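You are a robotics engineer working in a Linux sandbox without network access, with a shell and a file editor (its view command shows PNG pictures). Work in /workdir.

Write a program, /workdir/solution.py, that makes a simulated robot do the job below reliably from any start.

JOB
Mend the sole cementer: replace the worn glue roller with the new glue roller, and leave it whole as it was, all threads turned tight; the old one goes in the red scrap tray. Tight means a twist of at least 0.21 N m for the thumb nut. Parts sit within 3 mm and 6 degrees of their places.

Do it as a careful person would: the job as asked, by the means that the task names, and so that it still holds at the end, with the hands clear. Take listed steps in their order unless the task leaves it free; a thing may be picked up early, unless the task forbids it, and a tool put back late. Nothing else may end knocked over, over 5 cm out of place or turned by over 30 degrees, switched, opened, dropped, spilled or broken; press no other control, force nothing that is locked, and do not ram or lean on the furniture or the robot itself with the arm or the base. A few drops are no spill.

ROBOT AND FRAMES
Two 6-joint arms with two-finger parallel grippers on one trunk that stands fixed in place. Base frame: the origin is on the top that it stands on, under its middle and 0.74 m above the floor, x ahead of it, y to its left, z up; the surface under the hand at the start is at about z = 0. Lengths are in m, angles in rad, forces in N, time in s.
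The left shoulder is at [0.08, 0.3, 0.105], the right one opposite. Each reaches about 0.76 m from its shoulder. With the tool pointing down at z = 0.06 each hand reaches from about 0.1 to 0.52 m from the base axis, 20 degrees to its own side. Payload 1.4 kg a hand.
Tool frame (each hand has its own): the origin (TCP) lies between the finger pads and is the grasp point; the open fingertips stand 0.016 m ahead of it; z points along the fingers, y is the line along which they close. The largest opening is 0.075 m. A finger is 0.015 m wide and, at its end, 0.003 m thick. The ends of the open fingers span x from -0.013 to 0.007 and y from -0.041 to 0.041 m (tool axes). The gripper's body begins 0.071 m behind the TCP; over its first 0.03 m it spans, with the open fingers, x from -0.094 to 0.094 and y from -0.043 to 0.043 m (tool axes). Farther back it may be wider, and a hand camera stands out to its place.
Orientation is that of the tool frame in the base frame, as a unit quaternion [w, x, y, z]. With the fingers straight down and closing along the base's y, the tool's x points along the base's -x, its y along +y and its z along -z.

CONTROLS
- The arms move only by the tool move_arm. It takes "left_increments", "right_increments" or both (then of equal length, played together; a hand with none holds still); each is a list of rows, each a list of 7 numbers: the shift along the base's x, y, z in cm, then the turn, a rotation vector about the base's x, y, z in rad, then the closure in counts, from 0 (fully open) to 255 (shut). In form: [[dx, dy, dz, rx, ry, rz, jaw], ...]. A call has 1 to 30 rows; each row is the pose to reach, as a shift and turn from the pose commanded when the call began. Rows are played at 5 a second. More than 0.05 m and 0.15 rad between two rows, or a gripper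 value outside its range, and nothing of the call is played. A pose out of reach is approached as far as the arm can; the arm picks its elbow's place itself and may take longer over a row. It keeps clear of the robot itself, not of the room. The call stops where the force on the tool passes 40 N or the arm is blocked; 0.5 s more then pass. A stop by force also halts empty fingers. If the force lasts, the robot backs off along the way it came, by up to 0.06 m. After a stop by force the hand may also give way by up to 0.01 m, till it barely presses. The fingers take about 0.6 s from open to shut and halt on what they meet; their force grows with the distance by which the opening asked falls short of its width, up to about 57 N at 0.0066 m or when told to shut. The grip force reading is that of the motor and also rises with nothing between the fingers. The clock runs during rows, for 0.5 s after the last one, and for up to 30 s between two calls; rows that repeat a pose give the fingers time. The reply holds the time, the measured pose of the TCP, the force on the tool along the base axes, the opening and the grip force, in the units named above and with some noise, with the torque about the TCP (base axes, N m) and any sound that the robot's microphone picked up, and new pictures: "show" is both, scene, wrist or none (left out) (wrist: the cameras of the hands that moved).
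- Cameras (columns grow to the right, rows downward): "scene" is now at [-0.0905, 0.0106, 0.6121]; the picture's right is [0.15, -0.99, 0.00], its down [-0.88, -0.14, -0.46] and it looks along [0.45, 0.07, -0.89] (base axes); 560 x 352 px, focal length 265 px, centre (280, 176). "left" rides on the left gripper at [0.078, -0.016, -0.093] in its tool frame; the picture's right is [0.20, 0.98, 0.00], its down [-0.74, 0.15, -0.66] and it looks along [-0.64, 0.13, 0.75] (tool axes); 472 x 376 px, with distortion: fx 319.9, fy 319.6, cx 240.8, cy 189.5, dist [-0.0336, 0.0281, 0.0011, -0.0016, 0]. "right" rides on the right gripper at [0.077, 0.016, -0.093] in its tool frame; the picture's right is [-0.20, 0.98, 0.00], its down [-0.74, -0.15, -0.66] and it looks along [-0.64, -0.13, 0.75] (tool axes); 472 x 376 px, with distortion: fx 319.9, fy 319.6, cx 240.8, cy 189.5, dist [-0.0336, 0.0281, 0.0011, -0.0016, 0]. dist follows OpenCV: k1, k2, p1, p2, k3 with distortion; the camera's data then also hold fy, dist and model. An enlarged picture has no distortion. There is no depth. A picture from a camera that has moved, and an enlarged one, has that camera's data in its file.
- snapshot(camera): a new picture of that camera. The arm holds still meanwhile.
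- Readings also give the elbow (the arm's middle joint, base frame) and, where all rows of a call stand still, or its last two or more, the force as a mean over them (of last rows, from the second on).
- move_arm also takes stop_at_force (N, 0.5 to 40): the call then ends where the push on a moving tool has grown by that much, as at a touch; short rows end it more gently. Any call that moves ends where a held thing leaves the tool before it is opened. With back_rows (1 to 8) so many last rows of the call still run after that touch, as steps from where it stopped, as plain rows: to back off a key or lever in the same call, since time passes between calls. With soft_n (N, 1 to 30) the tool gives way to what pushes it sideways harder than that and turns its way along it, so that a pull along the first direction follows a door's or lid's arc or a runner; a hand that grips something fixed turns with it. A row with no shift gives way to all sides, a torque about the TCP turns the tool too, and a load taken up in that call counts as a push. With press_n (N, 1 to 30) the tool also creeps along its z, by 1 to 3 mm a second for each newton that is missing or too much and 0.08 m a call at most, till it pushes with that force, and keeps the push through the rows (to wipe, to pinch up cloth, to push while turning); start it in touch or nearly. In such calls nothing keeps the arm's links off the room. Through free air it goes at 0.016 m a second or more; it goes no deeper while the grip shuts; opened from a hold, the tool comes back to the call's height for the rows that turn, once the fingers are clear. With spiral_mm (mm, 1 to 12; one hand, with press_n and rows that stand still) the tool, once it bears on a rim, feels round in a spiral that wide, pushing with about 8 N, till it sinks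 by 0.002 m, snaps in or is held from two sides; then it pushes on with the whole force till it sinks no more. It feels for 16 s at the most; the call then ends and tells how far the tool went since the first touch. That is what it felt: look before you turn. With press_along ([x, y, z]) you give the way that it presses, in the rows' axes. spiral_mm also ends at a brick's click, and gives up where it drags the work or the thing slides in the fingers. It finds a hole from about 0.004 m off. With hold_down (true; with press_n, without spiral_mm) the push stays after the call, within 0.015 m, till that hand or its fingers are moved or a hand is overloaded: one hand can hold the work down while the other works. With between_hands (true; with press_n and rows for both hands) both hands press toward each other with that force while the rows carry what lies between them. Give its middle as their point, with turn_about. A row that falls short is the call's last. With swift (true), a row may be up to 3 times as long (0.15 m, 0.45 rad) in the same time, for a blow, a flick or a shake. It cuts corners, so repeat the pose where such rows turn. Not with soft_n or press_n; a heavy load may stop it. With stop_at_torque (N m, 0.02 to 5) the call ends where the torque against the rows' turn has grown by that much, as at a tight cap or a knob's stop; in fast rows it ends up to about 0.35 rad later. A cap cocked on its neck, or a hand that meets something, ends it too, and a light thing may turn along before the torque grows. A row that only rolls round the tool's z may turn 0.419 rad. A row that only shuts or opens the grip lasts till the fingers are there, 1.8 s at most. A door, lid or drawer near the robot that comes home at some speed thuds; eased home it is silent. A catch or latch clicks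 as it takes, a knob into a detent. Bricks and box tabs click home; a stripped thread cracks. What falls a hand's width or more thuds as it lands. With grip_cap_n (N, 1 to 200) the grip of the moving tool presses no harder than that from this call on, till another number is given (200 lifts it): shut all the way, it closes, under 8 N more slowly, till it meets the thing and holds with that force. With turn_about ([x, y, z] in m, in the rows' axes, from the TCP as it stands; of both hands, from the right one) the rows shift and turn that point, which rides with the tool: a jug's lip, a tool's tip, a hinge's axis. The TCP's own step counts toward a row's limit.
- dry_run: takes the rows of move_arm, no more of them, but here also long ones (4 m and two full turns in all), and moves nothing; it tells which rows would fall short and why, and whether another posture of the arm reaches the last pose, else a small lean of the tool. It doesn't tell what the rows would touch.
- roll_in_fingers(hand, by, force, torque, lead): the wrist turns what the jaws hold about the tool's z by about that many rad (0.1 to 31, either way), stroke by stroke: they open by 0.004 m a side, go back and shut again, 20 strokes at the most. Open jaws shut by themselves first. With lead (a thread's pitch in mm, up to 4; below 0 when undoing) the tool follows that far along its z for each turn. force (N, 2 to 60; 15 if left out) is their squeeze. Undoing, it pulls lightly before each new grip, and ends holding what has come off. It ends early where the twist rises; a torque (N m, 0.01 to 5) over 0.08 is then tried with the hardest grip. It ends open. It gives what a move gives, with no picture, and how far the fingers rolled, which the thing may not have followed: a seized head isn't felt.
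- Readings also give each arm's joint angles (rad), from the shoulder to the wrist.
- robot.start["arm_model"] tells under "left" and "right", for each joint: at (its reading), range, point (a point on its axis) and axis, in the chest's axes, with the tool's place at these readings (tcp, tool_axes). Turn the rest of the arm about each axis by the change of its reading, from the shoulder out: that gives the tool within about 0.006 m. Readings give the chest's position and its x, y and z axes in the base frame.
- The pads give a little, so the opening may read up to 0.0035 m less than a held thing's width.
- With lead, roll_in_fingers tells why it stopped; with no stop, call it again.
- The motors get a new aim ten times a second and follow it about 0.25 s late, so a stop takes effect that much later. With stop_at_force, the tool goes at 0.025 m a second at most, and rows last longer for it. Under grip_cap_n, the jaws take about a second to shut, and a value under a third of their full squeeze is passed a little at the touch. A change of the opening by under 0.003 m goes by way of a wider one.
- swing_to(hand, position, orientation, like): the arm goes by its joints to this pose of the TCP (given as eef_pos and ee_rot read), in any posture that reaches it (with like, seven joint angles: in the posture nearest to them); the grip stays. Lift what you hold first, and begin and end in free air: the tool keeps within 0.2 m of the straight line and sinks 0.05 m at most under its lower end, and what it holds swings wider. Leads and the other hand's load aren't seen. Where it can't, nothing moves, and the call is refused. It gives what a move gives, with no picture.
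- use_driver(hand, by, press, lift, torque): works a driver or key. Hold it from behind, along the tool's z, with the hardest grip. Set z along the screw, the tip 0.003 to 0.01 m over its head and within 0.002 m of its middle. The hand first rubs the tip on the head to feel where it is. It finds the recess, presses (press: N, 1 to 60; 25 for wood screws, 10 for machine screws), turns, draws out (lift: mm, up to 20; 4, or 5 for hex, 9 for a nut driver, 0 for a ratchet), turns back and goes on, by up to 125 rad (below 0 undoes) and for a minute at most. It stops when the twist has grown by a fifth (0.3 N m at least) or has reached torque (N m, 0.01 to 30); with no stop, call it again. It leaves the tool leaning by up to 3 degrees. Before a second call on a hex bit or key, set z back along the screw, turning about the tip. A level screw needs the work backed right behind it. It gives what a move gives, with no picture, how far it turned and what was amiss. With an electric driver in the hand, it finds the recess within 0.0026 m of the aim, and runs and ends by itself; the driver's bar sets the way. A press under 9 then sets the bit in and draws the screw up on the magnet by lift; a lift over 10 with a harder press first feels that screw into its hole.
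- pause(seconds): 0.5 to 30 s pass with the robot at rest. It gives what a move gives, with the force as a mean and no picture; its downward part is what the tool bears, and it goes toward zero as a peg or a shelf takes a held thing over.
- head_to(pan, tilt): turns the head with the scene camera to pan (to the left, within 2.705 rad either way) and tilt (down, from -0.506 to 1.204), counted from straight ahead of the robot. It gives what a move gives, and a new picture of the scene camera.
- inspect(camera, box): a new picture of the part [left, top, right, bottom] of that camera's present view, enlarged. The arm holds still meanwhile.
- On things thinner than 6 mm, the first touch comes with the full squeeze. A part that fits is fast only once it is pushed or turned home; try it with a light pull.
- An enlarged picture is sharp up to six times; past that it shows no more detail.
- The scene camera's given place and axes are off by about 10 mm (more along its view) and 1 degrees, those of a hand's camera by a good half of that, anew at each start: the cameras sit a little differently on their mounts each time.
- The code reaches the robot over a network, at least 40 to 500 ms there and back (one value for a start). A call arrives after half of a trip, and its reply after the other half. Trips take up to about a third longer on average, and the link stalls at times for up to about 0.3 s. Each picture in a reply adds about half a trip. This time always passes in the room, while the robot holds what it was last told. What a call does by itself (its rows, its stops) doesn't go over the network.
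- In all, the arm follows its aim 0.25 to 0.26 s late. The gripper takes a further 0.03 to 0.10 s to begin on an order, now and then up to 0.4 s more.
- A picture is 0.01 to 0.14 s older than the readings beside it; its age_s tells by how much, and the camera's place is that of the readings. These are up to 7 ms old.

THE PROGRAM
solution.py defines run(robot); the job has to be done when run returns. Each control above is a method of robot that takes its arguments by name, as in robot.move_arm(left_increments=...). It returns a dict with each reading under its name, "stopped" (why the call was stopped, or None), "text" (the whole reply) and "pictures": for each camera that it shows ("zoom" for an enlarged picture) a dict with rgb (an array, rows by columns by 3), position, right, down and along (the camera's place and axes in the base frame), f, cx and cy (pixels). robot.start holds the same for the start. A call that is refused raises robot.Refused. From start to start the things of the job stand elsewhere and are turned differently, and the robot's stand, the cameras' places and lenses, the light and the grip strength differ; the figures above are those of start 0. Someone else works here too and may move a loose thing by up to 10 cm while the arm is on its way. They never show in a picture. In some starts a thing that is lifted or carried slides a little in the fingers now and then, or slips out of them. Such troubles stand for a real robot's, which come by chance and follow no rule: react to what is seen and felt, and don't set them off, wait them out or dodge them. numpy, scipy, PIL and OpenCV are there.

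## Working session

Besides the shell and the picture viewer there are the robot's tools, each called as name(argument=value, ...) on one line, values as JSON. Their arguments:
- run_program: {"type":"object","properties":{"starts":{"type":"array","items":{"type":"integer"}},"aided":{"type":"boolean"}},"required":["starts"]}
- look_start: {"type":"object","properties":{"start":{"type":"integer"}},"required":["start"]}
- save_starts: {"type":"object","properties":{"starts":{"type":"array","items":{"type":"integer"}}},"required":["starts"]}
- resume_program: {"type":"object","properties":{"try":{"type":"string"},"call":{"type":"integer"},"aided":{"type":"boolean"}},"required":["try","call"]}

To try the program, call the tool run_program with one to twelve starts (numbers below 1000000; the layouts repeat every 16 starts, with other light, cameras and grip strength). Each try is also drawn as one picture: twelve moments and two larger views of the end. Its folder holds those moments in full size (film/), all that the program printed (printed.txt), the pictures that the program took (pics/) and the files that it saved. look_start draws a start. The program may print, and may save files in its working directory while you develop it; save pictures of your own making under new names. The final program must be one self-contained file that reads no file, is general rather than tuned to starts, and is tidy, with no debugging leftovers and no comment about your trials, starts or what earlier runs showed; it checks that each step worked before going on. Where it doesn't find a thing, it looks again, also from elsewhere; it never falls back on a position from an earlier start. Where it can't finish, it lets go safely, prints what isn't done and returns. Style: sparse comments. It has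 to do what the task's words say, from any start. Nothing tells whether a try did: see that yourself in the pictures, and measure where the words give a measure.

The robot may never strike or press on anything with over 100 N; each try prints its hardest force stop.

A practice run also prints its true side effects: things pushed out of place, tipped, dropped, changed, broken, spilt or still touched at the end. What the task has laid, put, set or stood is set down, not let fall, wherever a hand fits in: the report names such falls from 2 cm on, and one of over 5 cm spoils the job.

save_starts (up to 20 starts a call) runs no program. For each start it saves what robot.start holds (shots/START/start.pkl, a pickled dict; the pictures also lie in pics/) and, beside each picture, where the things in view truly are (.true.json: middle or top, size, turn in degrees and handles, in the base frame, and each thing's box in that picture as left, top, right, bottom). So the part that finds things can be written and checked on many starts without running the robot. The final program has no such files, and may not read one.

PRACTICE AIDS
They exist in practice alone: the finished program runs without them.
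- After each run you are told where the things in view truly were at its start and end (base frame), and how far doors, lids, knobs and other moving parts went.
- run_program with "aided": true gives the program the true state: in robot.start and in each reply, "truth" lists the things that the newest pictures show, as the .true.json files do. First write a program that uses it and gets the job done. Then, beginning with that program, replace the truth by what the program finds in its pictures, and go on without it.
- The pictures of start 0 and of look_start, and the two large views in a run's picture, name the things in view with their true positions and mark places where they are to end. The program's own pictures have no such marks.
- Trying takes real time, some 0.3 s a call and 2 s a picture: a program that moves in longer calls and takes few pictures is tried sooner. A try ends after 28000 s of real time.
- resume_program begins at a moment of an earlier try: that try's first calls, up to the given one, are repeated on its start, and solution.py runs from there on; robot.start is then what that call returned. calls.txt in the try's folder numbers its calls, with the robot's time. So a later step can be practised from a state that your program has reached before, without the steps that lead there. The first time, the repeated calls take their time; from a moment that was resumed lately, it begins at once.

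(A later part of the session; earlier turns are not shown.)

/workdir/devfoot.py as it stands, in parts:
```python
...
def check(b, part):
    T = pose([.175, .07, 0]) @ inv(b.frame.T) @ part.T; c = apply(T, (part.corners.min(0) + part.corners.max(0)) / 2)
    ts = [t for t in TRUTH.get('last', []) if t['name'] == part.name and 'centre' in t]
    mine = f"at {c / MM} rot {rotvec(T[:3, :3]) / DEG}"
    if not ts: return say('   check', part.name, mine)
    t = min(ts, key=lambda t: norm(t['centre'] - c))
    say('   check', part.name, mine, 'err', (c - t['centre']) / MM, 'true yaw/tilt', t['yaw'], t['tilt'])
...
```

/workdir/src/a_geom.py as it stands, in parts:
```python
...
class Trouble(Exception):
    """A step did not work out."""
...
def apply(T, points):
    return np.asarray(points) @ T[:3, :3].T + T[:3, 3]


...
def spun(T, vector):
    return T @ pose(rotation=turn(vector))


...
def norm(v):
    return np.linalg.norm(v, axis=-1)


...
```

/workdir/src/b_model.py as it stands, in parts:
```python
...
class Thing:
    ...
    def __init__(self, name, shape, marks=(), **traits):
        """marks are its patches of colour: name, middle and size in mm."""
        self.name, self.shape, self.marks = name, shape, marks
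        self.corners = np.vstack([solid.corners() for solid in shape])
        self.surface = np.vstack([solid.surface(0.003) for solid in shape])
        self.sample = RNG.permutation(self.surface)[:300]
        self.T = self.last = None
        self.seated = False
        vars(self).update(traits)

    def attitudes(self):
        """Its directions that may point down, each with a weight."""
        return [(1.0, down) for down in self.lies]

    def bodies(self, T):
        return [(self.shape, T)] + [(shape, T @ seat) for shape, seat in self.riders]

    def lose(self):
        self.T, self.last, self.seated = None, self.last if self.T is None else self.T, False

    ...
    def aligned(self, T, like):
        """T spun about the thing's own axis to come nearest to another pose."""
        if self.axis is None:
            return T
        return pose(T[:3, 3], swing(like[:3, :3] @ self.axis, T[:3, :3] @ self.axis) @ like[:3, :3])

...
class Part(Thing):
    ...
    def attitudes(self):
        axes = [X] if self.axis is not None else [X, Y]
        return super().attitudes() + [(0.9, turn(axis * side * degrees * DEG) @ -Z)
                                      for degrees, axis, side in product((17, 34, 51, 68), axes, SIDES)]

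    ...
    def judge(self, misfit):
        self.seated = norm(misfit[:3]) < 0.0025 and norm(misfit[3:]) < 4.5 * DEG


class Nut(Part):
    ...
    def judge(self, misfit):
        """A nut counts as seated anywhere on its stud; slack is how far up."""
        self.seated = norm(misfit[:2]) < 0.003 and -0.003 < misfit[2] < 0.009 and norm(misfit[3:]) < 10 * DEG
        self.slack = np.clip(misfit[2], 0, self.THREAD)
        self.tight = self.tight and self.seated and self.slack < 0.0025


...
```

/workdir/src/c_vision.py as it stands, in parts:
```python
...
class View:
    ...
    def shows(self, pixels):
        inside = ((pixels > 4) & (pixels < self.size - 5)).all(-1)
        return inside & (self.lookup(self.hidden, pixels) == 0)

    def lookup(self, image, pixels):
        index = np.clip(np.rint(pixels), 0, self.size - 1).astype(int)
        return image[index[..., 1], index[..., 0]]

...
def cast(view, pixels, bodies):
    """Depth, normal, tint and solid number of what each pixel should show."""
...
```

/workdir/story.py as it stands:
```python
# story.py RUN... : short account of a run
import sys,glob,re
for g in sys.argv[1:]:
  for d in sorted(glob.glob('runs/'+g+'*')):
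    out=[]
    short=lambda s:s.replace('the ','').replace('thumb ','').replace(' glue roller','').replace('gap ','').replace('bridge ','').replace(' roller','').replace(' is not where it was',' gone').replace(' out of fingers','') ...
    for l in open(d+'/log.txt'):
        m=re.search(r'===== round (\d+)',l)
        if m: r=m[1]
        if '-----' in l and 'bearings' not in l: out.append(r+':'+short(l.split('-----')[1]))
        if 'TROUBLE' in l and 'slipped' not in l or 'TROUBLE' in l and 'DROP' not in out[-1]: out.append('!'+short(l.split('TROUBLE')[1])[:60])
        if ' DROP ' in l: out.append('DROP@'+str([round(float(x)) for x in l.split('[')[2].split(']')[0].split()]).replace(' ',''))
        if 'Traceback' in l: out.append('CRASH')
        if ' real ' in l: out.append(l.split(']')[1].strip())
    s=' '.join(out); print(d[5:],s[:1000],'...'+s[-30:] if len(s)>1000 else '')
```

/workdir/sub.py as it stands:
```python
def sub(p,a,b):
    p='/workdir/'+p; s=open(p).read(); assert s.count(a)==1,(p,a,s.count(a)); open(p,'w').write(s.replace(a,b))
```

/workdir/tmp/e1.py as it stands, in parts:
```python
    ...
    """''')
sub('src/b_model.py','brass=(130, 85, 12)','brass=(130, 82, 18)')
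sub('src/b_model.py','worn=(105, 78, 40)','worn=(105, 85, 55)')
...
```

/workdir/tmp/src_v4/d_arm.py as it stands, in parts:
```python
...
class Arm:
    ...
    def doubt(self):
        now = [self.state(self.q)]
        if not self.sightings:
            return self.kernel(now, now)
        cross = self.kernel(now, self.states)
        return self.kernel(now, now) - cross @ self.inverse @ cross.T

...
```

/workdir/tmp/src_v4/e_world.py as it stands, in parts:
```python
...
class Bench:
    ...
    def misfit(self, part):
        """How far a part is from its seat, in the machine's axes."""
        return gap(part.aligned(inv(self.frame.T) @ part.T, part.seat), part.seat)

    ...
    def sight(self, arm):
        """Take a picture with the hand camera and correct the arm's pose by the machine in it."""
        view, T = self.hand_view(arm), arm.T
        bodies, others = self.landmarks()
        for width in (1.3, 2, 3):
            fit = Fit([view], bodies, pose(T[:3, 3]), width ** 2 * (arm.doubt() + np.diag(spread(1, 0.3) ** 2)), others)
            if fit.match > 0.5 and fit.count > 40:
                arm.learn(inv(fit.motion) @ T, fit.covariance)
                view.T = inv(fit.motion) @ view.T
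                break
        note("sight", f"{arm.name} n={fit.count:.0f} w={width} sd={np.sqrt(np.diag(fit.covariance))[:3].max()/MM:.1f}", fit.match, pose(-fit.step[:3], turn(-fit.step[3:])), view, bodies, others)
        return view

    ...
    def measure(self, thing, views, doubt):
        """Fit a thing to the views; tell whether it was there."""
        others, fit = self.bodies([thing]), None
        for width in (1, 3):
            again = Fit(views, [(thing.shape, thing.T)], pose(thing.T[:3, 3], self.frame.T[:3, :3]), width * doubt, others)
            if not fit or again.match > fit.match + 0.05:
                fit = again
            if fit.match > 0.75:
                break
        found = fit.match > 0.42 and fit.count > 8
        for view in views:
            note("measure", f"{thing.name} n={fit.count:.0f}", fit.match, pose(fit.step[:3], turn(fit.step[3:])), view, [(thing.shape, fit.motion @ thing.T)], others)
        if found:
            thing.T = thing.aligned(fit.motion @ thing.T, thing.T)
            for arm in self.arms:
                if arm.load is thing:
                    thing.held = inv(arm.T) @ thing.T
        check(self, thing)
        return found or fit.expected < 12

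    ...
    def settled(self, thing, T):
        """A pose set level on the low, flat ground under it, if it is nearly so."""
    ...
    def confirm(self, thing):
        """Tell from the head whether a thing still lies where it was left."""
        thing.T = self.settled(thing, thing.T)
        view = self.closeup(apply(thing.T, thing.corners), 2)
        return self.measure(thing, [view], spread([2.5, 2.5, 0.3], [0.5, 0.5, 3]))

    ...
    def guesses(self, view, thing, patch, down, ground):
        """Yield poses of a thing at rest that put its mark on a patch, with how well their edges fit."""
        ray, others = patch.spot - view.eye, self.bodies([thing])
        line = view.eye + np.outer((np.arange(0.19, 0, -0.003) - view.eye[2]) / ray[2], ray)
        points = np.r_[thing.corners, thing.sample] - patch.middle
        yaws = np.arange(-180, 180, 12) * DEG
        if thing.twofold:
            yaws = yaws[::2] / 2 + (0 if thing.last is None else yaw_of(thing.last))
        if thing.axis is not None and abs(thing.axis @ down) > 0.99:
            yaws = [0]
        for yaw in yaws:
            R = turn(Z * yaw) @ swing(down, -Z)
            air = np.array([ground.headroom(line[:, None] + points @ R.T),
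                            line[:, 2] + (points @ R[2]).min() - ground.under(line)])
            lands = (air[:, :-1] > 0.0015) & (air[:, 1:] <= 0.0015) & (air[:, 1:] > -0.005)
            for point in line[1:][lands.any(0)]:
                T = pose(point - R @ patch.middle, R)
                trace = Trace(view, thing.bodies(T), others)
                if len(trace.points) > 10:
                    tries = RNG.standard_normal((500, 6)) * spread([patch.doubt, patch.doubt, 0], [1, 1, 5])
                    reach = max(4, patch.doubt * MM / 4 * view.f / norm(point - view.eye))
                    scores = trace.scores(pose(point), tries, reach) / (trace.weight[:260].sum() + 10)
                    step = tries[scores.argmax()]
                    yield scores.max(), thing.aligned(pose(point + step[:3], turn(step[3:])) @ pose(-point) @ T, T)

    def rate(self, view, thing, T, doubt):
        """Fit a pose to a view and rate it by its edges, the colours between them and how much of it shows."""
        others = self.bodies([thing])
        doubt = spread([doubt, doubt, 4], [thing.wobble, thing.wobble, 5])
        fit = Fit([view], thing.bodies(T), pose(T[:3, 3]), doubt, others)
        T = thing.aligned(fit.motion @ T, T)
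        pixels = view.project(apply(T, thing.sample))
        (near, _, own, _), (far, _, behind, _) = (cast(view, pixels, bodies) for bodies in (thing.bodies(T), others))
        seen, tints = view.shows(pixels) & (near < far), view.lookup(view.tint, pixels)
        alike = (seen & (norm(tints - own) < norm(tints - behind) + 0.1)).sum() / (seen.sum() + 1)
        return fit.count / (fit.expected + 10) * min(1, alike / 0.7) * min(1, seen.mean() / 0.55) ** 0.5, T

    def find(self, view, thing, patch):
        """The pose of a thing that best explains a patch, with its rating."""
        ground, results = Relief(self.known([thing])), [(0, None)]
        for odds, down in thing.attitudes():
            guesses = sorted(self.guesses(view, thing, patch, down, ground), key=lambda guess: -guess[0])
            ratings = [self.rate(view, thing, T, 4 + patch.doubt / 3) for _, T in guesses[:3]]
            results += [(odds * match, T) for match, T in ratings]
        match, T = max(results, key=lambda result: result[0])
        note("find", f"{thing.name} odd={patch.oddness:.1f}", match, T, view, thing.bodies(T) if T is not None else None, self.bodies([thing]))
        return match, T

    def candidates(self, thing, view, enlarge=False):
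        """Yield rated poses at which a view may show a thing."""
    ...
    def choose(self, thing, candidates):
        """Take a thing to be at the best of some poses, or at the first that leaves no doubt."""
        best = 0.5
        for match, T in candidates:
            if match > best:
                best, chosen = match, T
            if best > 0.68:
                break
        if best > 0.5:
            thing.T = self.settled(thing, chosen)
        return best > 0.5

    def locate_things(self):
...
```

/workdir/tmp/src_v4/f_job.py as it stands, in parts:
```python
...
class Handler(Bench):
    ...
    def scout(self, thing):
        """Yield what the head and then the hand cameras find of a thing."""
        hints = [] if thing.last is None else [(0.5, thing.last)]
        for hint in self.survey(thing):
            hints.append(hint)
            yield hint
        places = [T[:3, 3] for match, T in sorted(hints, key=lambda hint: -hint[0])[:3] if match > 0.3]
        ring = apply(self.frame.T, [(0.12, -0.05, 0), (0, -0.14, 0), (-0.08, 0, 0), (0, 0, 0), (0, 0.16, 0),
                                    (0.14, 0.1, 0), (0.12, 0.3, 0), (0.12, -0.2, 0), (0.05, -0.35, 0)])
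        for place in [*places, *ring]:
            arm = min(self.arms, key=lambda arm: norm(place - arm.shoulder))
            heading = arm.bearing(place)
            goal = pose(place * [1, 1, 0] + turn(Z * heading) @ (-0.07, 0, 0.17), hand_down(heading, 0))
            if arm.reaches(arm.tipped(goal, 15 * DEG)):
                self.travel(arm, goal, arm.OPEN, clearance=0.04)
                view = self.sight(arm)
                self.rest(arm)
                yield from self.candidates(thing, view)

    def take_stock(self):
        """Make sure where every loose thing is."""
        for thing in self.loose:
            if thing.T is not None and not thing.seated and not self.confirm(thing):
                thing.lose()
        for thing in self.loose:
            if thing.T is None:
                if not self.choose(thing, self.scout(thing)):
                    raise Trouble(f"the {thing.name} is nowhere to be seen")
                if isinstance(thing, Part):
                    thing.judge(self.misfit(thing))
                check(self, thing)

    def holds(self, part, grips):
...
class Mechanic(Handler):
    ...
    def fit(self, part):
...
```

```bash
cd /workdir; cat > tmp/e2.py <<'EOF'
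from sub import sub
W='src/e_world.py'; J='src/f_job.py'; B='src/b_model.py'
sub(W,'if fit.match > 0.5 and fit.count > 40:','if fit.match > 0.48 and fit.size > 40:')
sub(W,'{arm.name} n={fit.count:.0f}','{arm.name} n={fit.size:.0f}')
sub(W,'{thing.name} n={fit.count:.0f}','{thing.name} n={fit.size:.0f}')
sub(W,'''            if fit.match > 0.75:
                break
        found = fit.match > 0.42 and fit.count > 8
''','''            if fit.match > 0.72:
                break
        found = fit.match > 0.41 and fit.size >= 10
''')
sub(W,'return found or fit.expected < 12','return found or fit.size < 10')
sub(W,'''(trace.weight[:260].sum() + 10)''','''(trace.weight[:260].sum() + 7)''')
sub(W,'''        (near, _, own, _), (far, _, behind, _) = (cast(view, pixels, bodies) for bodies in (thing.bodies(T), others))
        seen, tints = view.shows(pixels) & (near < far), view.lookup(view.tint, pixels)
        alike = (seen & (norm(tints - own) < norm(tints - behind) + 0.1)).sum() / (seen.sum() + 1)
        return fit.count / (fit.expected + 10) * min(1, alike / 0.7) * min(1, seen.mean() / 0.55) ** 0.5, T
''','''        (near, _, own, _), (far, *_) = (cast(view, pixels, bodies) for bodies in (thing.bodies(T), others))
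        seen = view.shows(pixels) & (near < far)
        off = norm((view.lookup(view.tint, pixels) + (0.13, 0, 0) - own) * (0.5, 1, 1))
        alike = (seen & (off < 0.13 + 0.35 * norm(own[:, 1:]))).sum() / (seen.sum() + 1)
        return fit.match * min(1, alike / 0.7) * min(1, seen.mean() / 0.5) ** 0.5 * thing.credit(T), T
''')
sub(W,'''            results += [(odds * match, T) for match, T in ratings]
        match, T = max(results, key=lambda result: result[0])
''','''            results += [(odds * match, T) for match, T in ratings]
        match, T = max(results, key=lambda result: result[0])
        if match and isinstance(thing, GlueRoller):
            ways = (self.rate(view, thing, spun(T, X * flip), 3) for flip in (0, np.pi))
            match, T = max(ways, key=lambda result: result[0])
''')
sub(W,'''        for odds, down in thing.attitudes():
''','''        for odds, down in thing.attitudes():
            if odds <= 0.9 and any(match > 0.62 for match, _ in results):
                break
''')
sub(W,'''        """Take a thing to be at the best of some poses, or at the first that leaves no doubt."""
        best = 0.5
        for match, T in candidates:
            if match > best:
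                best, chosen = match, T
            if best > 0.68:
                break
        if best > 0.5:
            thing.T = self.settled(thing, chosen)
        return best > 0.5
''','''        """Take a thing to be at the best of some poses, asking less of it the longer the search lasts."""
        best, chosen = 0.42, None
        for count, (match, T) in enumerate(candidates):
            if match > best:
                best, chosen = match, T
            if best > max(0.64 - 0.01 * count, 0.5):
                break
        if chosen is not None:
            thing.T = self.settled(thing, chosen)
        return chosen is not None
''')
sub(B,'''        self.seated = False
        vars(self)''','''        self.seated = False
        self.flops = []
        vars(self)''')
sub(B,'''        return [(1.0, down) for down in self.lies]
''','''        return [(0.93 if rank else 1.0, down) for rank, down in enumerate(self.lies)]

    def credit(self, T):
        """The weight of a pose: less for each time that the thing could not be taken from there."""
        misses = [norm(apply(self.aligned(T, S) - S, self.corners)).max() < 0.012 for S in self.flops]
        return 0.9 ** sum(misses)
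''')
# handling
sub(J,'''        for place in [*places, *ring]:
''','''        for place in places + sorted(ring, key=lambda place: norm(place - [*places, place][0])):
''')
sub(J,'''        for thing in self.loose:
            if thing.T is not None and not thing.seated and not self.confirm(thing):
                thing.lose()
        for thing in self.loose:
            if thing.T is None:
                if not self.choose(thing, self.scout(thing)):
                    raise Trouble(f"the {thing.name} is nowhere to be seen")
                if isinstance(thing, Part):
                    thing.judge(self.misfit(thing))
                check(self, thing)
''','''        for thing in sorted(self.loose, key=lambda thing: thing.T is not None):
            if thing.T is None or not (thing.seated or self.confirm(thing)):
                thing.lose()
                if self.choose(thing, self.scout(thing)) and isinstance(thing, Part):
                    thing.judge(self.misfit(thing))
                    check(self, thing)
''')
EOF
PYTHONPATH=. python3 tmp/e2.py; cat sub.py; grep -n "turned\|pull\|hover\|TROUB" runs/017_start112/log.txt | tail -32 | cut -c1-150
```

```text
def sub(p,a,b):
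    p='/workdir/'+p; s=open(p).read(); assert s.count(a)==1,(p,a,s.count(a)); open(p,'w').write(s.replace(a,b))
64:[114] pull 1.8 0.0288 [-3.2 -8.9 -8.3]
66:[120] pull 1.5 0.0282 [ -2.9  -6.6 -11.6]
68:[126] pull 11.8 0.0272 [-0.7 -2.5 -2.1]
123:[226] pull -1.0 0.0269 [ -4.3   2.3 -15.9]
127:[234] pull -0.8 0.0285 [ -1.9   2.6 -13.4]
129:[240] pull -0.6 0.0282 [ -2.7   2.2 -15.4]
131:[246] pull 9.6 0.0269 [-1.5  1.  -2.3]
396:[465] hover [ 0.5  0.5 75.9 -0.3  0.1  0.2]
406:[477] hover [-0.5  0.4 23.3  0.2  0.1  0.2]
463:[517] hover [ 0.6 -0.  56.   0.  -0.2 -0.1]
471:[528] hover [-0.2 -0.6 55.9 -0.  -0.   0.1]
529:[570] hover [-0.2 -0.  56.1 -0.   0.3 -0. ]
584:[611] hover [ 0.1 -0.5 31.  -0.   0.   0.1]
635:[646] hover [ 0.2  0.4 20.8  0.2  0.2 -0.1]
684:[681] hover [ 0.   0.5 12.8  0.2  0.1  0. ]
687:[685] turned [  2.9  -1.4   9.2  -0.7  -1.4 -44.8] [-3. -9.  7.]
688:[686] pull 7.1 0.0269 [ 1.7  0.1 -0.3]
701:[695] hover [ 0.3 -0.3 13.2  0.1  0.1  0.1]
704:[699] turned [  1.9  -1.3   9.3  -0.7  -1.8 -44.5] [ -5. -11.  10.]
705:[700] pull 7.9 0.0269 [-1.1  2.4 -2.9]
718:[712] hover [ 0.4  0.3 13.3  0.1 -0.   0.1]
721:[716] turned [  1.3  -1.6   9.5  -0.8  -1.2 -44.5] [-5. -1.  5.]
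722:[717] pull 11.0 0.0269 [-0.4  2.2 -1.9]
735:[726] hover [-0.5 -0.1 12.7 -0.1  0.2 -0.1]
738:[730] turned [  2.   -1.2   9.7  -0.3  -1.8 -44.5] [ -3. -10.   7.]
739:[731] pull 11.0 0.0269 [-3.6  1.5 -3. ]
752:[740] hover [-1.1 -0.2 14.3 -0.  -0.2  0.1]
755:[744] turned [ -0.   -2.5   5.   -0.5  -0.6 -44.6] [-12. -10.   9.]
756:[745] pull 4.5 0.0269 [-0.4  0.9 -2.1]
896:[923] hover [ 0.2  0.2 12.6 -0.1 -0.2 -0.1]
898:[925] turned [  0.5  -0.3   6.9   0.6  -0.5 -59.4] [-21.   3.   8.]
899:[926] pull -0.1 0.0269 [-1.3 -2.7 -8.2]
```

```bash
cd /workdir; python3 story.py 017; sed -n 660,775p runs/017_start112/log.txt | grep -v "watch\|travel" | cut -c1-170
```

```text
017_start112 2:park nut 3:park nut 4:park plate 5:park pressure 6:park block 7:park block 8:scrap worn 9:fit new 10:fit block 11:fit block 12:fit pressure 13:fit plate 14:fit nut 15:fit nut real 1755 cpu 132 
017_start113 2:park nut 3:park nut 4:park plate 5:park pressure 6:park block 7:park block 8:scrap worn 9:fit new 10:fit block 11:fit block 12:fit pressure 13:fit plate 14:fit nut 15:fit nut real 1532 cpu 119 
017_start114 2:park nut 3:park nut 4:park plate 5:park pressure 6:park block 7:park block 8:scrap worn 9:fit new 10:fit block 11:fit block 12:fit pressure 13:fit plate 14:fit nut 15:fit nut real 1633 cpu 123 
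017_start115 2:park nut 3:park nut 4:park plate 5:park pressure 6:park block 7:park block 8:scrap worn 9:park pressure 10:park pressure !pressure lies where no hand can take it 11:park pressure !pressure lies where no hand can take it 12:park pressure !pressure lies where no hand can take it 13:park pressure !pressure lies where no hand can take it 14:park pressure !pressure lies where no hand can take it real 834 cpu 78 
017_start116 2:park nut 3:park nut 4:park plate 5:park pressure 6:park block 7:park block 8:scrap worn 9:fit new 10:fit block 11:fit block 12:fit pressure 13:fit plate 14:fit nut 15:fit nut real 1568 cpu 109 
017_start117 2:park nut 3:park nut 4:park plate 5:park pressure 6:park block 7:park block 8:scrap worn 9:fit new 10:fit block 11:fit block 12:fit pressure 13:fit plate 14:fit nut 15:fit nut real 1628 cpu 121 
017_start118 2:park nut 3:park nut 4:park plate 5:park pressure 6:park block 7:park block 8:scrap worn 9:fit new 10:fit block 11:fit block 12:fit pressure 13:fit plate 14:fit nut 15:fit nut real 1612 cpu 109 
017_start119 2:park nut 3:park nut 4:park plate 5:park pressure 6:park block 7:park block 8:scrap worn 9:fit new 10:fit block 11:fit block 12:fit pressure 13:fit plate 14:fit nut 15:fit nut !nut gone 16:fit nut !nut sits askew in fingers 17:fit nut real 1600 cpu 120 
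[663] #251 sight left n=42 w=2 sd=3.0 0.71 [ 0.4 -0.4 -0.4 -0.2 -0.1 -0.5]
[663] #252 measure thumb nut n=36 0.72 [ 0.6  0.1  0.5  0.1 -0.   0. ]
[663]    check thumb nut at [356.2  23.4   8.3] rot [ 0.1 -0.1 -0. ] err [ 1.2 -0.6  0.3] true yaw/tilt -70.0 0
[665] #253 sight left n=22 w=3 sd=4.9 0.55 [-0.9 -0.4  0.5  0.   0.1  0. ]
[665] #254 measure thumb nut n=36 0.63 [-0.2  0.7 -0.6  0.1 -0.2  0. ]
[665]    check thumb nut at [356.   24.    7.7] rot [ 0.2 -0.2 -0. ] err [ 1.   0.  -0.3] true yaw/tilt -70.0 0
[669] seized thumb nut 0.0269 56.7
[670] lift [-1.9  1.6 -5.7  0.4  0.5 -0. ] [ 0.5  0.6 -2. ] 0.0269
[671] #255 sight left n=43 w=1.3 sd=2.1 0.66 [-0.9 -0.2  0.3  0.   0.1  0. ]
[671] #256 measure thumb nut n=23 0.76 [ 0.1 -0.5 -0.3  0.5 -0.2 -0. ]
[671]    check thumb nut at [353.2  25.2  12.9] rot [ 1.2  0.1 -0.1] err [ 0.2  0.2 -0.1] true yaw/tilt -70.0 1
[673] #257 sight left n=318 w=1.3 sd=0.3 0.78 [-0.7 -0.1  0.6 -0.1 -0.  -0. ]
[674] #258 measure thumb nut n=26 0.72 [ 2.3 -2.9 -3.2 -3.  -2.8 -0. ]
[674] #259 measure thumb nut n=26 0.72 [ 2.3 -2.9 -3.2 -3.  -2.8 -0. ]
[674]    check thumb nut at [199.  133.2 151.5] rot [-3.8 -1.8 36.1] err [ 2.  -2.8 -2.5] true yaw/tilt -33.0 1
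[674] slide [0.1 2.7 3.7 3.6 0.8 0. ]
[678] #260 sight left n=341 w=1.3 sd=0.3 0.74 [ 0.5  0.1  0.1 -0.  -0.2  0.1]
[679] #261 measure thumb nut n=27 0.69 [-0.  -0.1 -0.1  0.   0.   0. ]
[679] #262 measure thumb nut n=27 0.69 [-0.  -0.1 -0.1  0.   0.   0. ]
[679]    check thumb nut at [199.3 135.9 150.2] rot [ 0.1 -0.  36.6] err [ 1.3 -2.1 -2.8] true yaw/tilt -32.0 3
[681] hover [ 0.   0.5 12.8  0.2  0.1  0. ]
[682] push 3.9 [ 0.7 -0.2  9.3  0.1 -0.1  0.1] [ 3.8 -1.1  5.6]
[684] wiggled 3.9 [ 0.8 -0.3  9.2 -0.6 -0.7 -0. ] [-0.3 -0.2  5.8]
[685] turned [  2.9  -1.4   9.2  -0.7  -1.4 -44.8] [-3. -9.  7.]
[686] pull 7.1 0.0269 [ 1.7  0.1 -0.3]
[688] #263 sight left n=336 w=1.3 sd=0.3 0.80 [ 0.1 -0.2  0.2 -0.  -0.   0.1]
[689] #264 measure thumb nut n=28 0.73 [ 0.1 -0.  -0.1 -0.4 -0.3  0. ]
[689] #265 measure thumb nut n=28 0.73 [ 0.1 -0.  -0.1 -0.4 -0.3  0. ]
[689]    check thumb nut at [198.9 134.5 154.8] rot [-0.4  0.1 36.2] err [ 1.9 -2.5 -3.2] true yaw/tilt -33.0 3
[689] slide [0.1 2.8 3.9 4.  0.8 0. ]
[692] #266 sight left n=352 w=1.3 sd=0.3 0.80 [ 0.4 -0.1  0.1  0.1 -0.   0.1]
[693] #267 measure thumb nut n=27 0.71 [ 0.1 -0.1  0.   0.1  0.  -0. ]
[693] #268 measure thumb nut n=27 0.71 [ 0.1 -0.1  0.   0.1  0.  -0. ]
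[693]    check thumb nut at [199.1 136.3 150.7] rot [ 0.1  0.1 36.5] err [ 2.1 -2.7 -2.3] true yaw/tilt -32.0 4
[695] hover [ 0.3 -0.3 13.2  0.1  0.1  0.1]
[696] push 3.6 [ 0.1 -0.1  9.  -0.4 -0.4  0.1] [ 1.7 -1.3  5.6]
[698] wiggled 3.7 [ 0.2 -0.1  8.9 -0.6 -0.7 -0.1] [0.8 1.1 5.5]
[699] turned [  1.9  -1.3   9.3  -0.7  -1.8 -44.5] [ -5. -11.  10.]
[700] pull 7.9 0.0269 [-1.1  2.4 -2.9]
[702] #269 sight left n=352 w=1.3 sd=0.3 0.77 [ 0.2 -0.   0.   0.   0.   0.1]
[703] #270 measure thumb nut n=26 0.68 [-0.   0.1  0.   0.1  0.1 -0. ]
[703] #271 measure thumb nut n=26 0.68 [-0.   0.1  0.   0.1  0.1 -0. ]
[703]    check thumb nut at [198.  135.4 154.8] rot [ 0.1  0.4 36.1] err [ 2.  -2.6 -3.2] true yaw/tilt -33.0 4
[703] slide [0.1 2.9 3.9 3.8 0.8 0. ]
[706] #272 sight left n=335 w=1.3 sd=0.3 0.75 [-0.2 -0.1  0.3 -0.1 -0.  -0.1]
[707] #273 measure thumb nut n=27 0.73 [-0. -0. -0.  0.  0.  0.]
[707] #274 measure thumb nut n=27 0.73 [-0. -0. -0.  0.  0.  0.]
[707]    check thumb nut at [200.2 136.9 150. ] rot [ 0.1 -0.3 37. ] err [ 2.2 -3.1 -3. ] true yaw/tilt -32.0 3
[712] hover [ 0.4  0.3 13.3  0.1 -0.   0.1]
[713] push 3.9 [-0.2 -1.3  9.2 -0.7 -0.5  0.1] [ 2.6 -0.6  4.1]
[715] wiggled 3.8 [-0.4 -2.6  9.  -1.3 -0.5  0. ] [ 0.8 -0.9  6.4]
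[716] turned [  1.3  -1.6   9.5  -0.8  -1.2 -44.5] [-5. -1.  5.]
[717] pull 11.0 0.0269 [-0.4  2.2 -1.9]
[719] #275 sight left n=358 w=1.3 sd=0.3 0.77 [-0.1 -0.1  0.  -0.1  0.   0. ]
[720] #276 measure thumb nut n=25 0.64 [-0.1  0.1  0.1  0.2  0.1  0. ]
[720] #277 measure thumb nut n=25 0.64 [-0.1  0.1  0.1  0.2  0.1  0. ]
[720]    check thumb nut at [197.3 134.  156.5] rot [ 0.4 -0.  36.1] err [ 1.3 -2.  -2.5] true yaw/tilt -33.0 4
[720] slide [0.1 2.8 3.8 3.6 0.8 0. ]
[723] #278 sight left n=359 w=1.3 sd=0.3 0.78 [-0.1 -0.   0.2  0.  -0.   0. ]
[724] #279 measure thumb nut n=26 0.71 [ 0.  -0.1  0.1 -0.   0.  -0. ]
[724] #280 measure thumb nut n=26 0.71 [ 0.  -0.1  0.1 -0.   0.  -0. ]
[724]    check thumb nut at [198.8 136.3 152.6] rot [-0.3 -0.1 36.6] err [ 1.8 -2.7 -2.4] true yaw/tilt -32.0 3
[726] hover [-0.5 -0.1 12.7 -0.1  0.2 -0.1]
[727] push 4.1 [-0.1  0.1  9.5 -0.3 -0.4  0.1] [ 2.1 -1.2  2.5]
[729] wiggled 3.9 [-0.5  0.1  9.2 -0.5 -0.5 -0.2] [-0.8  1.4  4.5]
[730] turned [  2.   -1.2   9.7  -0.3  -1.8 -44.5] [ -3. -10.   7.]
[731] pull 11.0 0.0269 [-3.6  1.5 -3. ]
[733] #281 sight left n=340 w=1.3 sd=0.3 0.80 [ 0.2  0.1  0.3  0.  -0.1  0.1]
[734] #282 measure thumb nut n=29 0.75 [-0.   0.1  0.1 -0.1  0.1  0. ]
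[734] #283 measure thumb nut n=29 0.75 [-0.   0.1  0.1 -0.1  0.1  0. ]
[734]    check thumb nut at [199.3 137.1 155.7] rot [ 0.1  0.2 36.4] err [ 1.3 -2.9 -2.3] true yaw/tilt -32.0 3
[734] slide [0.1 2.8 3.6 3.6 0.6 0. ]
[737] #284 sight left n=354 w=1.3 sd=0.3 0.77 [-0.1 -0.1  0.   0.   0.1 -0. ]
[738] #285 measure thumb nut n=25 0.67 [-0.  -0.1 -0.   0.   0.  -0. ]
[738] #286 measure thumb nut n=25 0.67 [-0.  -0.1 -0.   0.   0.  -0. ]
[738]    check thumb nut at [199.2 136.5 151.7] rot [-0.1 -0.  36.8] err [ 1.2 -2.5 -2.3] true yaw/tilt -32.0 3
[740] hover [-1.1 -0.2 14.3 -0.  -0.2  0.1]
[741] push 3.8 [-0.6 -0.9  9.2 -0.5 -0.4  0.1] [ 1.7 -2.   6.6]
[743] wiggled 4.1 [-0.6 -1.6  9.4 -0.5 -0.6  0. ] [-0.9  1.3  4.6]
[744] turned [ -0.   -2.5   5.   -0.5  -0.6 -44.6] [-12. -10.   9.]
[745] pull 4.5 0.0269 [-0.4  0.9 -2.1]
[749] #287 sight left n=195 w=1.3 sd=0.3 0.90 [ 0.1 -0.8 -0.4 -0.1  0.  -0.1]
[749]    check thumb nut at [199.  136.  140.6] rot [ 0.   0.  36.5] err [-0.   0.  -0.4] true yaw/tilt -76.0 0
[751] seized thumb nut 0.0285 57.3
[755] seized thumb nut 0.0269 56.9
[759] seized thumb nut 0.0285 57.2
[763] seized thumb nut 0.0282 56.9
[764]    >> move_arm stopped in row 3 (left hand): the torque grew by the amount asked; the commanded pose is now the measured one ['stopped in row 3 (left hand): the tor
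[765] twist 45 0.02 j6 -1.2 0.0282
[766] twist 41 0.01 j6 -1.4 0.0282
[767] twist 37 0.09 j6 -1.5 0.0282
[768] twist 33 0.09 j6 -1.3 0.0282
[769] twist 29 0.04 j6 -1.3 0.0282
[770] twist 25 0.04 j6 -1.3 0.0282
[771] twist 21 0.03 j6 -1.5 0.0282
[772] twist 17 0.09 j6 -1.7 0.0282
[773] twist 13 0.06 j6 -1.1 0.0282
[774] twist 9 0.06 j6 -1.6 0.0282
[775] twist 5 0.07 j6 -1.7 0.0282
[776] twist 1 0.05 j6 -1.3 0.0282
```

```bash
cd /workdir; cat errs.py; cat zoom.py; python3 zoom.py 6 300 017_start112 256o 258o 259o 261o 262o 262 258 259 269o 270o 271o 271; python3 errs.py 018
```

```text
import sys,glob,re,numpy as np
from collections import defaultdict
np.set_printoptions(precision=1,suppress=True,linewidth=220)
D=defaultdict(list)
for f in sorted(glob.glob(f'runs/{sys.argv[1]}*/log.txt')):
    act='?'; cnt=defaultdict(int)
    for l in open(f):
        if '=====' in l: act='stock'; cnt=defaultdict(int)
        if '-----' in l: act=l.split()[2]; cnt=defaultdict(int)
        m=re.search(r'measure (.*) n=\d+ ([\d.]+)',l)
        if m: match=float(m[2])
        m=re.search(r'check (.*) at .* err \[(.*?)\]',l)
        if m and match:
            cnt[m[1]]+=1; D[(m[1],act,cnt[m[1]] if act!='stock' else 0)].append([*map(float,m[2].split()),match]); match=None
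for k in sorted(D):
    a=np.array(D[k])
    if len(a)>2: print('%-17s %-6s %d n=%3d'%(*k,len(a)),'mean',a[:,:3].mean(0),'sd',a[:,:3].std(0),'max',abs(a[:,:3]).max(0),'match %.2f min %.2f'%(a[:,3].mean(),a[:,3].min()))
# zoom.py ncols size RUN notes... (o suffix = overlay) : crops round the noted body
from dev import *
nc=int(sys.argv[1]); S=int(sys.argv[2]); ims=[]; K=1.7
for a in sys.argv[3:]:
    if '_' in a: R=loadrun(a); tag=a[-3:]; continue
    if a[0]=='k': K=float(a[1:]); continue
    i=int(a.rstrip('o')); v,B,O=getnote(R,i); n=R['notes'][i]
    p=v.project(np.vstack([apply(B[0][1],s.corners()) for s in B[0][0]])); c=(p.min(0)+p.max(0))/2; w=min(np.ptp(p,axis=0).max()*K,500); sc=S/w
    if a[-1]=='o': im=draw(v,B,O,sc=min(sc,5),gam=.55); k=min(sc,5)
    else: im=(255*(cv2.imdecode(R['log'][n['call']][2]['pictures'][n['cam']]['rgb'],1)/255)**.55).astype(np.uint8); k=1
    im=cv2.warpAffine(im,np.array([[sc/k,0,S/2-c[0]*sc],[0,sc/k,S/2-c[1]*sc]]),(S,S),flags=cv2.INTER_CUBIC)
    cv2.putText(im,f"{tag} {a} {n['cam']} {n['match']:.2f}",(3,14),0,.45,(0,255,255),1); ims.append(im)
mont(ims,nc)
bridge plate      fit    1 n=  8 mean [-0.1 -0.6 -0.5] sd [0.4 0.4 0.4] max [0.7 1.3 1.3] match 0.94 min 0.94
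bridge plate      fit    2 n=  8 mean [-0.2 -0.8 -0.8] sd [0.3 0.5 0.4] max [0.7 1.6 1.4] match 0.95 min 0.94
bridge plate      fit    3 n=  8 mean [-0.4 -1.1 -0.6] sd [0.4 0.3 0.4] max [0.8 1.7 1.3] match 0.94 min 0.91
bridge plate      fit    4 n=  8 mean [-0.1 -0.9 -0.6] sd [0.5 0.5 0.6] max [0.8 2.1 1.4] match 0.95 min 0.94
bridge plate      fit    5 n=  6 mean [ 0.1 -0.4 -0.2] sd [0.2 0.4 0.5] max [0.4 0.8 0.8] match 0.90 min 0.85
bridge plate      fit    6 n=  6 mean [ 0.1 -0.1  0.1] sd [0.3 0.4 0.3] max [0.4 0.8 0.6] match 0.91 min 0.89
bridge plate      fit    7 n=  6 mean [-0.1 -0.4  0.2] sd [0.4 0.1 0.2] max [0.6 0.6 0.5] match 0.89 min 0.88
bridge plate      park   1 n= 57 mean [-1.4 -1.  -2. ] sd [0.8 0.6 1.3] max [2.5 2.  3.2] match 0.94 min 0.85
bridge plate      park   2 n= 56 mean [-1.4 -1.  -2.3] sd [0.6 0.5 0.9] max [2.3 2.  3.1] match 0.95 min 0.91
bridge plate      park   3 n= 55 mean [-1.4 -1.1 -2.4] sd [0.5 0.5 0.8] max [2.3 2.  3.2] match 0.95 min 0.91
bridge plate      park   4 n= 45 mean [-1.5 -0.9 -1.5] sd [0.6 0.4 0.7] max [2.7 1.7 2.8] match 0.95 min 0.94
bridge plate      park   5 n= 45 mean [-1.2 -1.1 -2. ] sd [0.5 0.6 0.5] max [2.  2.  2.8] match 0.95 min 0.93
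bridge plate      park   6 n= 45 mean [-1.5 -1.1 -2.4] sd [0.4 0.5 0.5] max [2.4 2.2 5.3] match 0.95 min 0.79
bridge plate      stock  0 n=181 mean [-3.1  1.5  3.7] sd [20.8 13.  24.7] max [142.2  90.3 169.3] match 0.78 min 0.12
gap block         fit    1 n= 18 mean [-2.4 -1.7 -0.8] sd [ 9.9 10.9  0.8] max [42.9 46.3  3.3] match 0.67 min 0.25
gap block         fit    2 n= 17 mean [ 0.1  1.  -1. ] sd [1.  1.8 0.9] max [2.4 4.5 3.1] match 0.68 min 0.64
gap block         fit    3 n= 17 mean [ 0.2  0.7 -1. ] sd [1.1 2.1 1.1] max [2.7 4.9 3. ] match 0.67 min 0.59
gap block         fit    4 n= 17 mean [-0.1  0.9 -0.1] sd [0.9 2.2 1.5] max [2.1 4.5 2.8] match 0.75 min 0.64
gap block         fit    5 n= 16 mean [-0.1 -0.   0.3] sd [0.3 0.3 0.3] max [0.4 0.6 0.7] match 0.81 min 0.76
gap block         fit    6 n= 15 mean [-0.  -0.   0.6] sd [0.3 0.3 0.3] max [0.5 0.5 1.3] match 0.79 min 0.72
gap block         fit    7 n= 14 mean [-0.1 -0.2  0.2] sd [0.4 0.4 0.4] max [0.6 0.9 0.8] match 0.81 min 0.73
gap block         fit    8 n=  3 mean [-0.4  0.2  0.3] sd [0.  0.2 0.4] max [0.5 0.5 0.8] match 0.84 min 0.79
gap block         park   1 n= 32 mean [-0.8 -0.3 -0.4] sd [2.1 0.9 1.5] max [8.7 3.7 6.2] match 0.77 min 0.50
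gap block         park   2 n= 28 mean [-1.2  0.3 -1.6] sd [2.3 1.3 2.6] max [8.8 3.  8.7] match 0.75 min 0.64
gap block         park   3 n= 28 mean [-1.1  0.5 -2.1] sd [2.  1.5 2.6] max [8.1 3.6 9. ] match 0.70 min 0.60
gap block         park   4 n=  8 mean [-3.8  0.  -4.6] sd [2.5 1.3 3.2] max [6.8 2.9 9.4] match 0.73 min 0.60
gap block         park   5 n=  6 mean [-1.1  1.6 -1.7] sd [2.4 3.6 2.2] max [5.7 7.6 6.5] match 0.72 min 0.64
gap block         park   6 n=  5 mean [-0.5  0.4 -0.8] sd [1.1 2.3 0.7] max [1.7 4.4 1.6] match 0.73 min 0.63
gap block         stock  0 n=236 mean [ 1.6 -4.9  0.2] sd [ 7.6 29.8  1.2] max [ 53.7 207.6   8.4] match 0.73 min 0.47
new glue roller   fit    1 n= 10 mean [-0.1  1.3  0.9] sd [0.9 2.  0.6] max [2.2 4.  2.1] match 0.86 min 0.80
new glue roller   fit    2 n= 10 mean [-0.   1.1  1. ] sd [0.6 1.4 0.8] max [1.6 3.  2. ] match 0.87 min 0.86
new glue roller   fit    3 n= 10 mean [-0.4  1.   0.1] sd [0.8 0.9 1. ] max [2.  2.3 2.6] match 0.82 min 0.81
new glue roller   fit    4 n= 10 mean [-0.2  1.7  0.7] sd [0.6 1.1 0.8] max [1.6 3.1 1.8] match 0.77 min 0.74
new glue roller   fit    5 n=  7 mean [ 0.  -0.   0.4] sd [0.2 0.2 0.3] max [0.4 0.3 0.9] match 0.78 min 0.73
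new glue roller   fit    6 n=  7 mean [-0.  -0.1  0.5] sd [0.4 0.3 0.3] max [0.5 0.6 1. ] match 0.76 min 0.68
new glue roller   fit    7 n=  7 mean [-0.2  0.   0.4] sd [0.3 0.3 0.3] max [0.5 0.4 0.7] match 0.76 min 0.70
new glue roller   fit    8 n=  7 mean [ 0.2 -0.2 -0.1] sd [0.3 0.3 0. ] max [0.6 0.6 0.1] match 0.85 min 0.81
new glue roller   stock  0 n=170 mean [-0.4  0.1  0.1] sd [6.7 6.5 1.3] max [87.6 84.2 16.2] match 0.80 min 0.05
pressure roller   fit    1 n=  9 mean [-0.3  1.1 -0.6] sd [0.5 2.  0.5] max [1.1 6.4 1.7] match 0.59 min 0.49
pressure roller   fit    2 n=  9 mean [-0.3  1.6 -0.8] sd [0.5 2.4 0.6] max [0.8 8.4 2. ] match 0.58 min 0.54
pressure roller   fit    3 n=  9 mean [-0.3  1.8 -0. ] sd [0.4 2.2 0.4] max [0.9 8.  0.9] match 0.63 min 0.44
pressure roller   fit    4 n=  9 mean [-0.2  1.8 -0.2] sd [0.7 1.9 1.1] max [1.7 6.9 3.2] match 0.69 min 0.52
pressure roller   fit    5 n=  7 mean [-0.1 -0.3  0.4] sd [0.2 0.2 0.4] max [0.4 0.6 1. ] match 0.73 min 0.67
pressure roller   fit    6 n=  7 mean [0.  0.1 0.2] sd [0.2 0.2 0.2] max [0.3 0.3 0.5] match 0.74 min 0.70
pressure roller   fit    7 n=  7 mean [-0.2  0.1 -0.2] sd [0.3 0.3 0.1] max [0.5 0.6 0.5] match 0.77 min 0.73
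pressure roller   park   1 n= 16 mean [0.  0.1 0.1] sd [0.5 0.5 0.5] max [1.5 1.7 1.1] match 0.67 min 0.62
pressure roller   park   2 n= 15 mean [-0.6  0.6 -0. ] sd [1.  1.1 0.7] max [3.1 4.3 1.6] match 0.67 min 0.47
pressure roller   park   3 n= 15 mean [-0.5  0.7 -0.5] sd [0.7 1.  0.8] max [1.7 2.5 1.8] match 0.59 min 0.51
pressure roller   park   4 n=  4 mean [-0.9 -0.8  1.2] sd [0.5 0.6 0.6] max [1.6 1.4 2.3] match 0.64 min 0.56
pressure roller   park   5 n=  4 mean [-0.1 -1.   1.3] sd [0.3 1.4 1.4] max [0.6 2.5 3.7] match 0.64 min 0.57
pressure roller   park   6 n=  4 mean [-0.3 -0.4  0.7] sd [0.4 1.1 1.4] max [0.9 1.8 3. ] match 0.64 min 0.57
pressure roller   stock  0 n=156 mean [-0.1 -0.5  0.1] sd [0.5 0.5 0.4] max [1.7 1.5 2.3] match 0.67 min 0.52
scrap tray        scrap  1 n= 10 mean [-2.2 -0.2 -2.8] sd [2.  8.1 1.1] max [ 5.4 23.7  4.6] match 0.85 min 0.76
scrap tray        stock  0 n=236 mean [-0.4  1.8 -0.8] sd [2.1 1.3 1.1] max [5.5 4.5 6.6] match 0.71 min 0.52
thumb nut         fit    1 n= 21 mean [-2.8 -4.7 -1.8] sd [10.8 18.8  1.7] max [50.7 88.4  6.3] match 0.71 min 0.17
thumb nut         fit    2 n= 20 mean [ 0.1 -0.2 -2.2] sd [2.2 1.4 1.8] max [8.2 3.  6.5] match 0.76 min 0.66
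thumb nut         fit    3 n= 20 mean [ 0.1 -0.2 -2.5] sd [1.9 1.  2.1] max [7.  2.  6.6] match 0.74 min 0.56
thumb nut         fit    4 n= 20 mean [-0.1 -0.3 -2.2] sd [1.7 0.7 2. ] max [6.3 1.8 6.2] match 0.76 min 0.57
thumb nut         fit    5 n= 19 mean [-0.1 -0.1 -2.2] sd [0.3 0.4 2.4] max [0.7 0.8 5. ] match 0.78 min 0.74
thumb nut         fit    6 n= 19 mean [-0.1 -0.  -2.3] sd [0.3 0.3 2.5] max [0.6 0.7 5. ] match 0.79 min 0.76
thumb nut         fit    7 n= 19 mean [ 0.1 -0.1 -2.1] sd [0.2 0.2 2.7] max [0.5 0.3 5.4] match 0.81 min 0.78
thumb nut         fit    8 n= 10 mean [-0.1 -0.  -4.6] sd [0.4 0.3 0.3] max [0.9 0.5 5.1] match 0.82 min 0.80
thumb nut         fit    9 n= 10 mean [-0.1  0.3 -4.7] sd [0.3 0.3 0.4] max [0.5 0.6 5.2] match 0.81 min 0.79
thumb nut         fit    10 n= 10 mean [-0.1  0.1 -4.8] sd [0.3 0.3 0.3] max [0.5 0.5 5.2] match 0.81 min 0.80
thumb nut         fit    11 n= 10 mean [ 0.1  0.1 -4.6] sd [0.2 0.3 0.3] max [0.4 0.5 5.1] match 0.81 min 0.77
thumb nut         fit    12 n= 10 mean [-0.1  0.1 -4.7] sd [0.2 0.3 0.4] max [0.5 0.5 5.4] match 0.81 min 0.79
thumb nut         fit    13 n= 10 mean [-0.1  0.1 -4.8] sd [0.4 0.3 0.4] max [0.6 0.5 5.4] match 0.81 min 0.76
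thumb nut         fit    14 n=  9 mean [ 0.   0.1 -4.7] sd [0.4 0.2 0.4] max [0.6 0.4 5.3] match 0.82 min 0.80
thumb nut         fit    15 n=  9 mean [ 0.2  0.2 -4.7] sd [0.2 0.3 0.4] max [0.5 0.6 5.3] match 0.80 min 0.76
thumb nut         fit    16 n=  9 mean [ 0.  -0.1 -4.5] sd [0.2 0.2 0.4] max [0.5 0.4 5.6] match 0.81 min 0.79
thumb nut         park   1 n= 40 mean [-39.3   8.5  29.9] sd [73.2 25.1 52.1] max [240.3 132.1 139.7] match 0.67 min 0.28
thumb nut         park   2 n= 29 mean [-12.4   1.3   6.3] sd [43.9  9.2 29.3] max [212.8  46.2 118.4] match 0.75 min 0.31
thumb nut         park   3 n= 28 mean [-8.8 -0.3  2.1] sd [39.3  3.5 20.6] max [212.8  12.8 108.6] match 0.70 min 0.36
thumb nut         park   4 n=  6 mean [-1.5 -3.1 -1.3] sd [1.7 3.  3.8] max [4.1 7.3 5.8] match 0.69 min 0.43
thumb nut         park   5 n=  5 mean [-3.1 -0.7 -5.4] sd [1.3 2.  1.7] max [5.6 4.5 7.8] match 0.75 min 0.68
thumb nut         park   6 n=  5 mean [-3.2 -0.9 -4.6] sd [1.3 2.8 2.5] max [5.5 6.  6.9] match 0.73 min 0.61
thumb nut         stock  0 n=441 mean [-1.7  0.2  1. ] sd [15.1  8.1 13.5] max [136.8 158.7 121.2] match 0.72 min 0.16
worn glue roller  park   1 n=  6 mean [-185.6 -166.4   68.5] sd [83.  71.8 30.6] max [222.9 198.8  82.3] match 0.43 min 0.37
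worn glue roller  scrap  1 n= 13 mean [-0.1  0.9  0.1] sd [0.6 2.6 0.7] max [1.5 9.7 2.1] match 0.70 min 0.57
worn glue roller  scrap  2 n= 10 mean [-2.   4.1 -0.4] sd [1.6 2.  0.9] max [4.  6.9 1.6] match 0.71 min 0.51
worn glue roller  scrap  3 n= 10 mean [-2.3  4.  -0.1] sd [1.6 2.7 1.1] max [ 4.9 10.   1.8] match 0.79 min 0.56
worn glue roller  scrap  4 n=  3 mean [-0.7  4.3 -0.7] sd [1.1 3.8 0.8] max [2.3 9.3 1.4] match 0.69 min 0.54
worn glue roller  scrap  5 n=  3 mean [-4.7  2.2  0. ] sd [2.1 3.7 0.9] max [6.4 5.7 1.2] match 0.70 min 0.68
worn glue roller  scrap  6 n=  3 mean [-5.3  1.7  0. ] sd [2.  4.4 0.6] max [7.7 6.2 0.8] match 0.84 min 0.80
worn glue roller  stock  0 n=145 mean [-1.  -2.3 -0.4] sd [2.2 4.2 1.1] max [4.4 8.4 4. ] match 0.78 min 0.52
```

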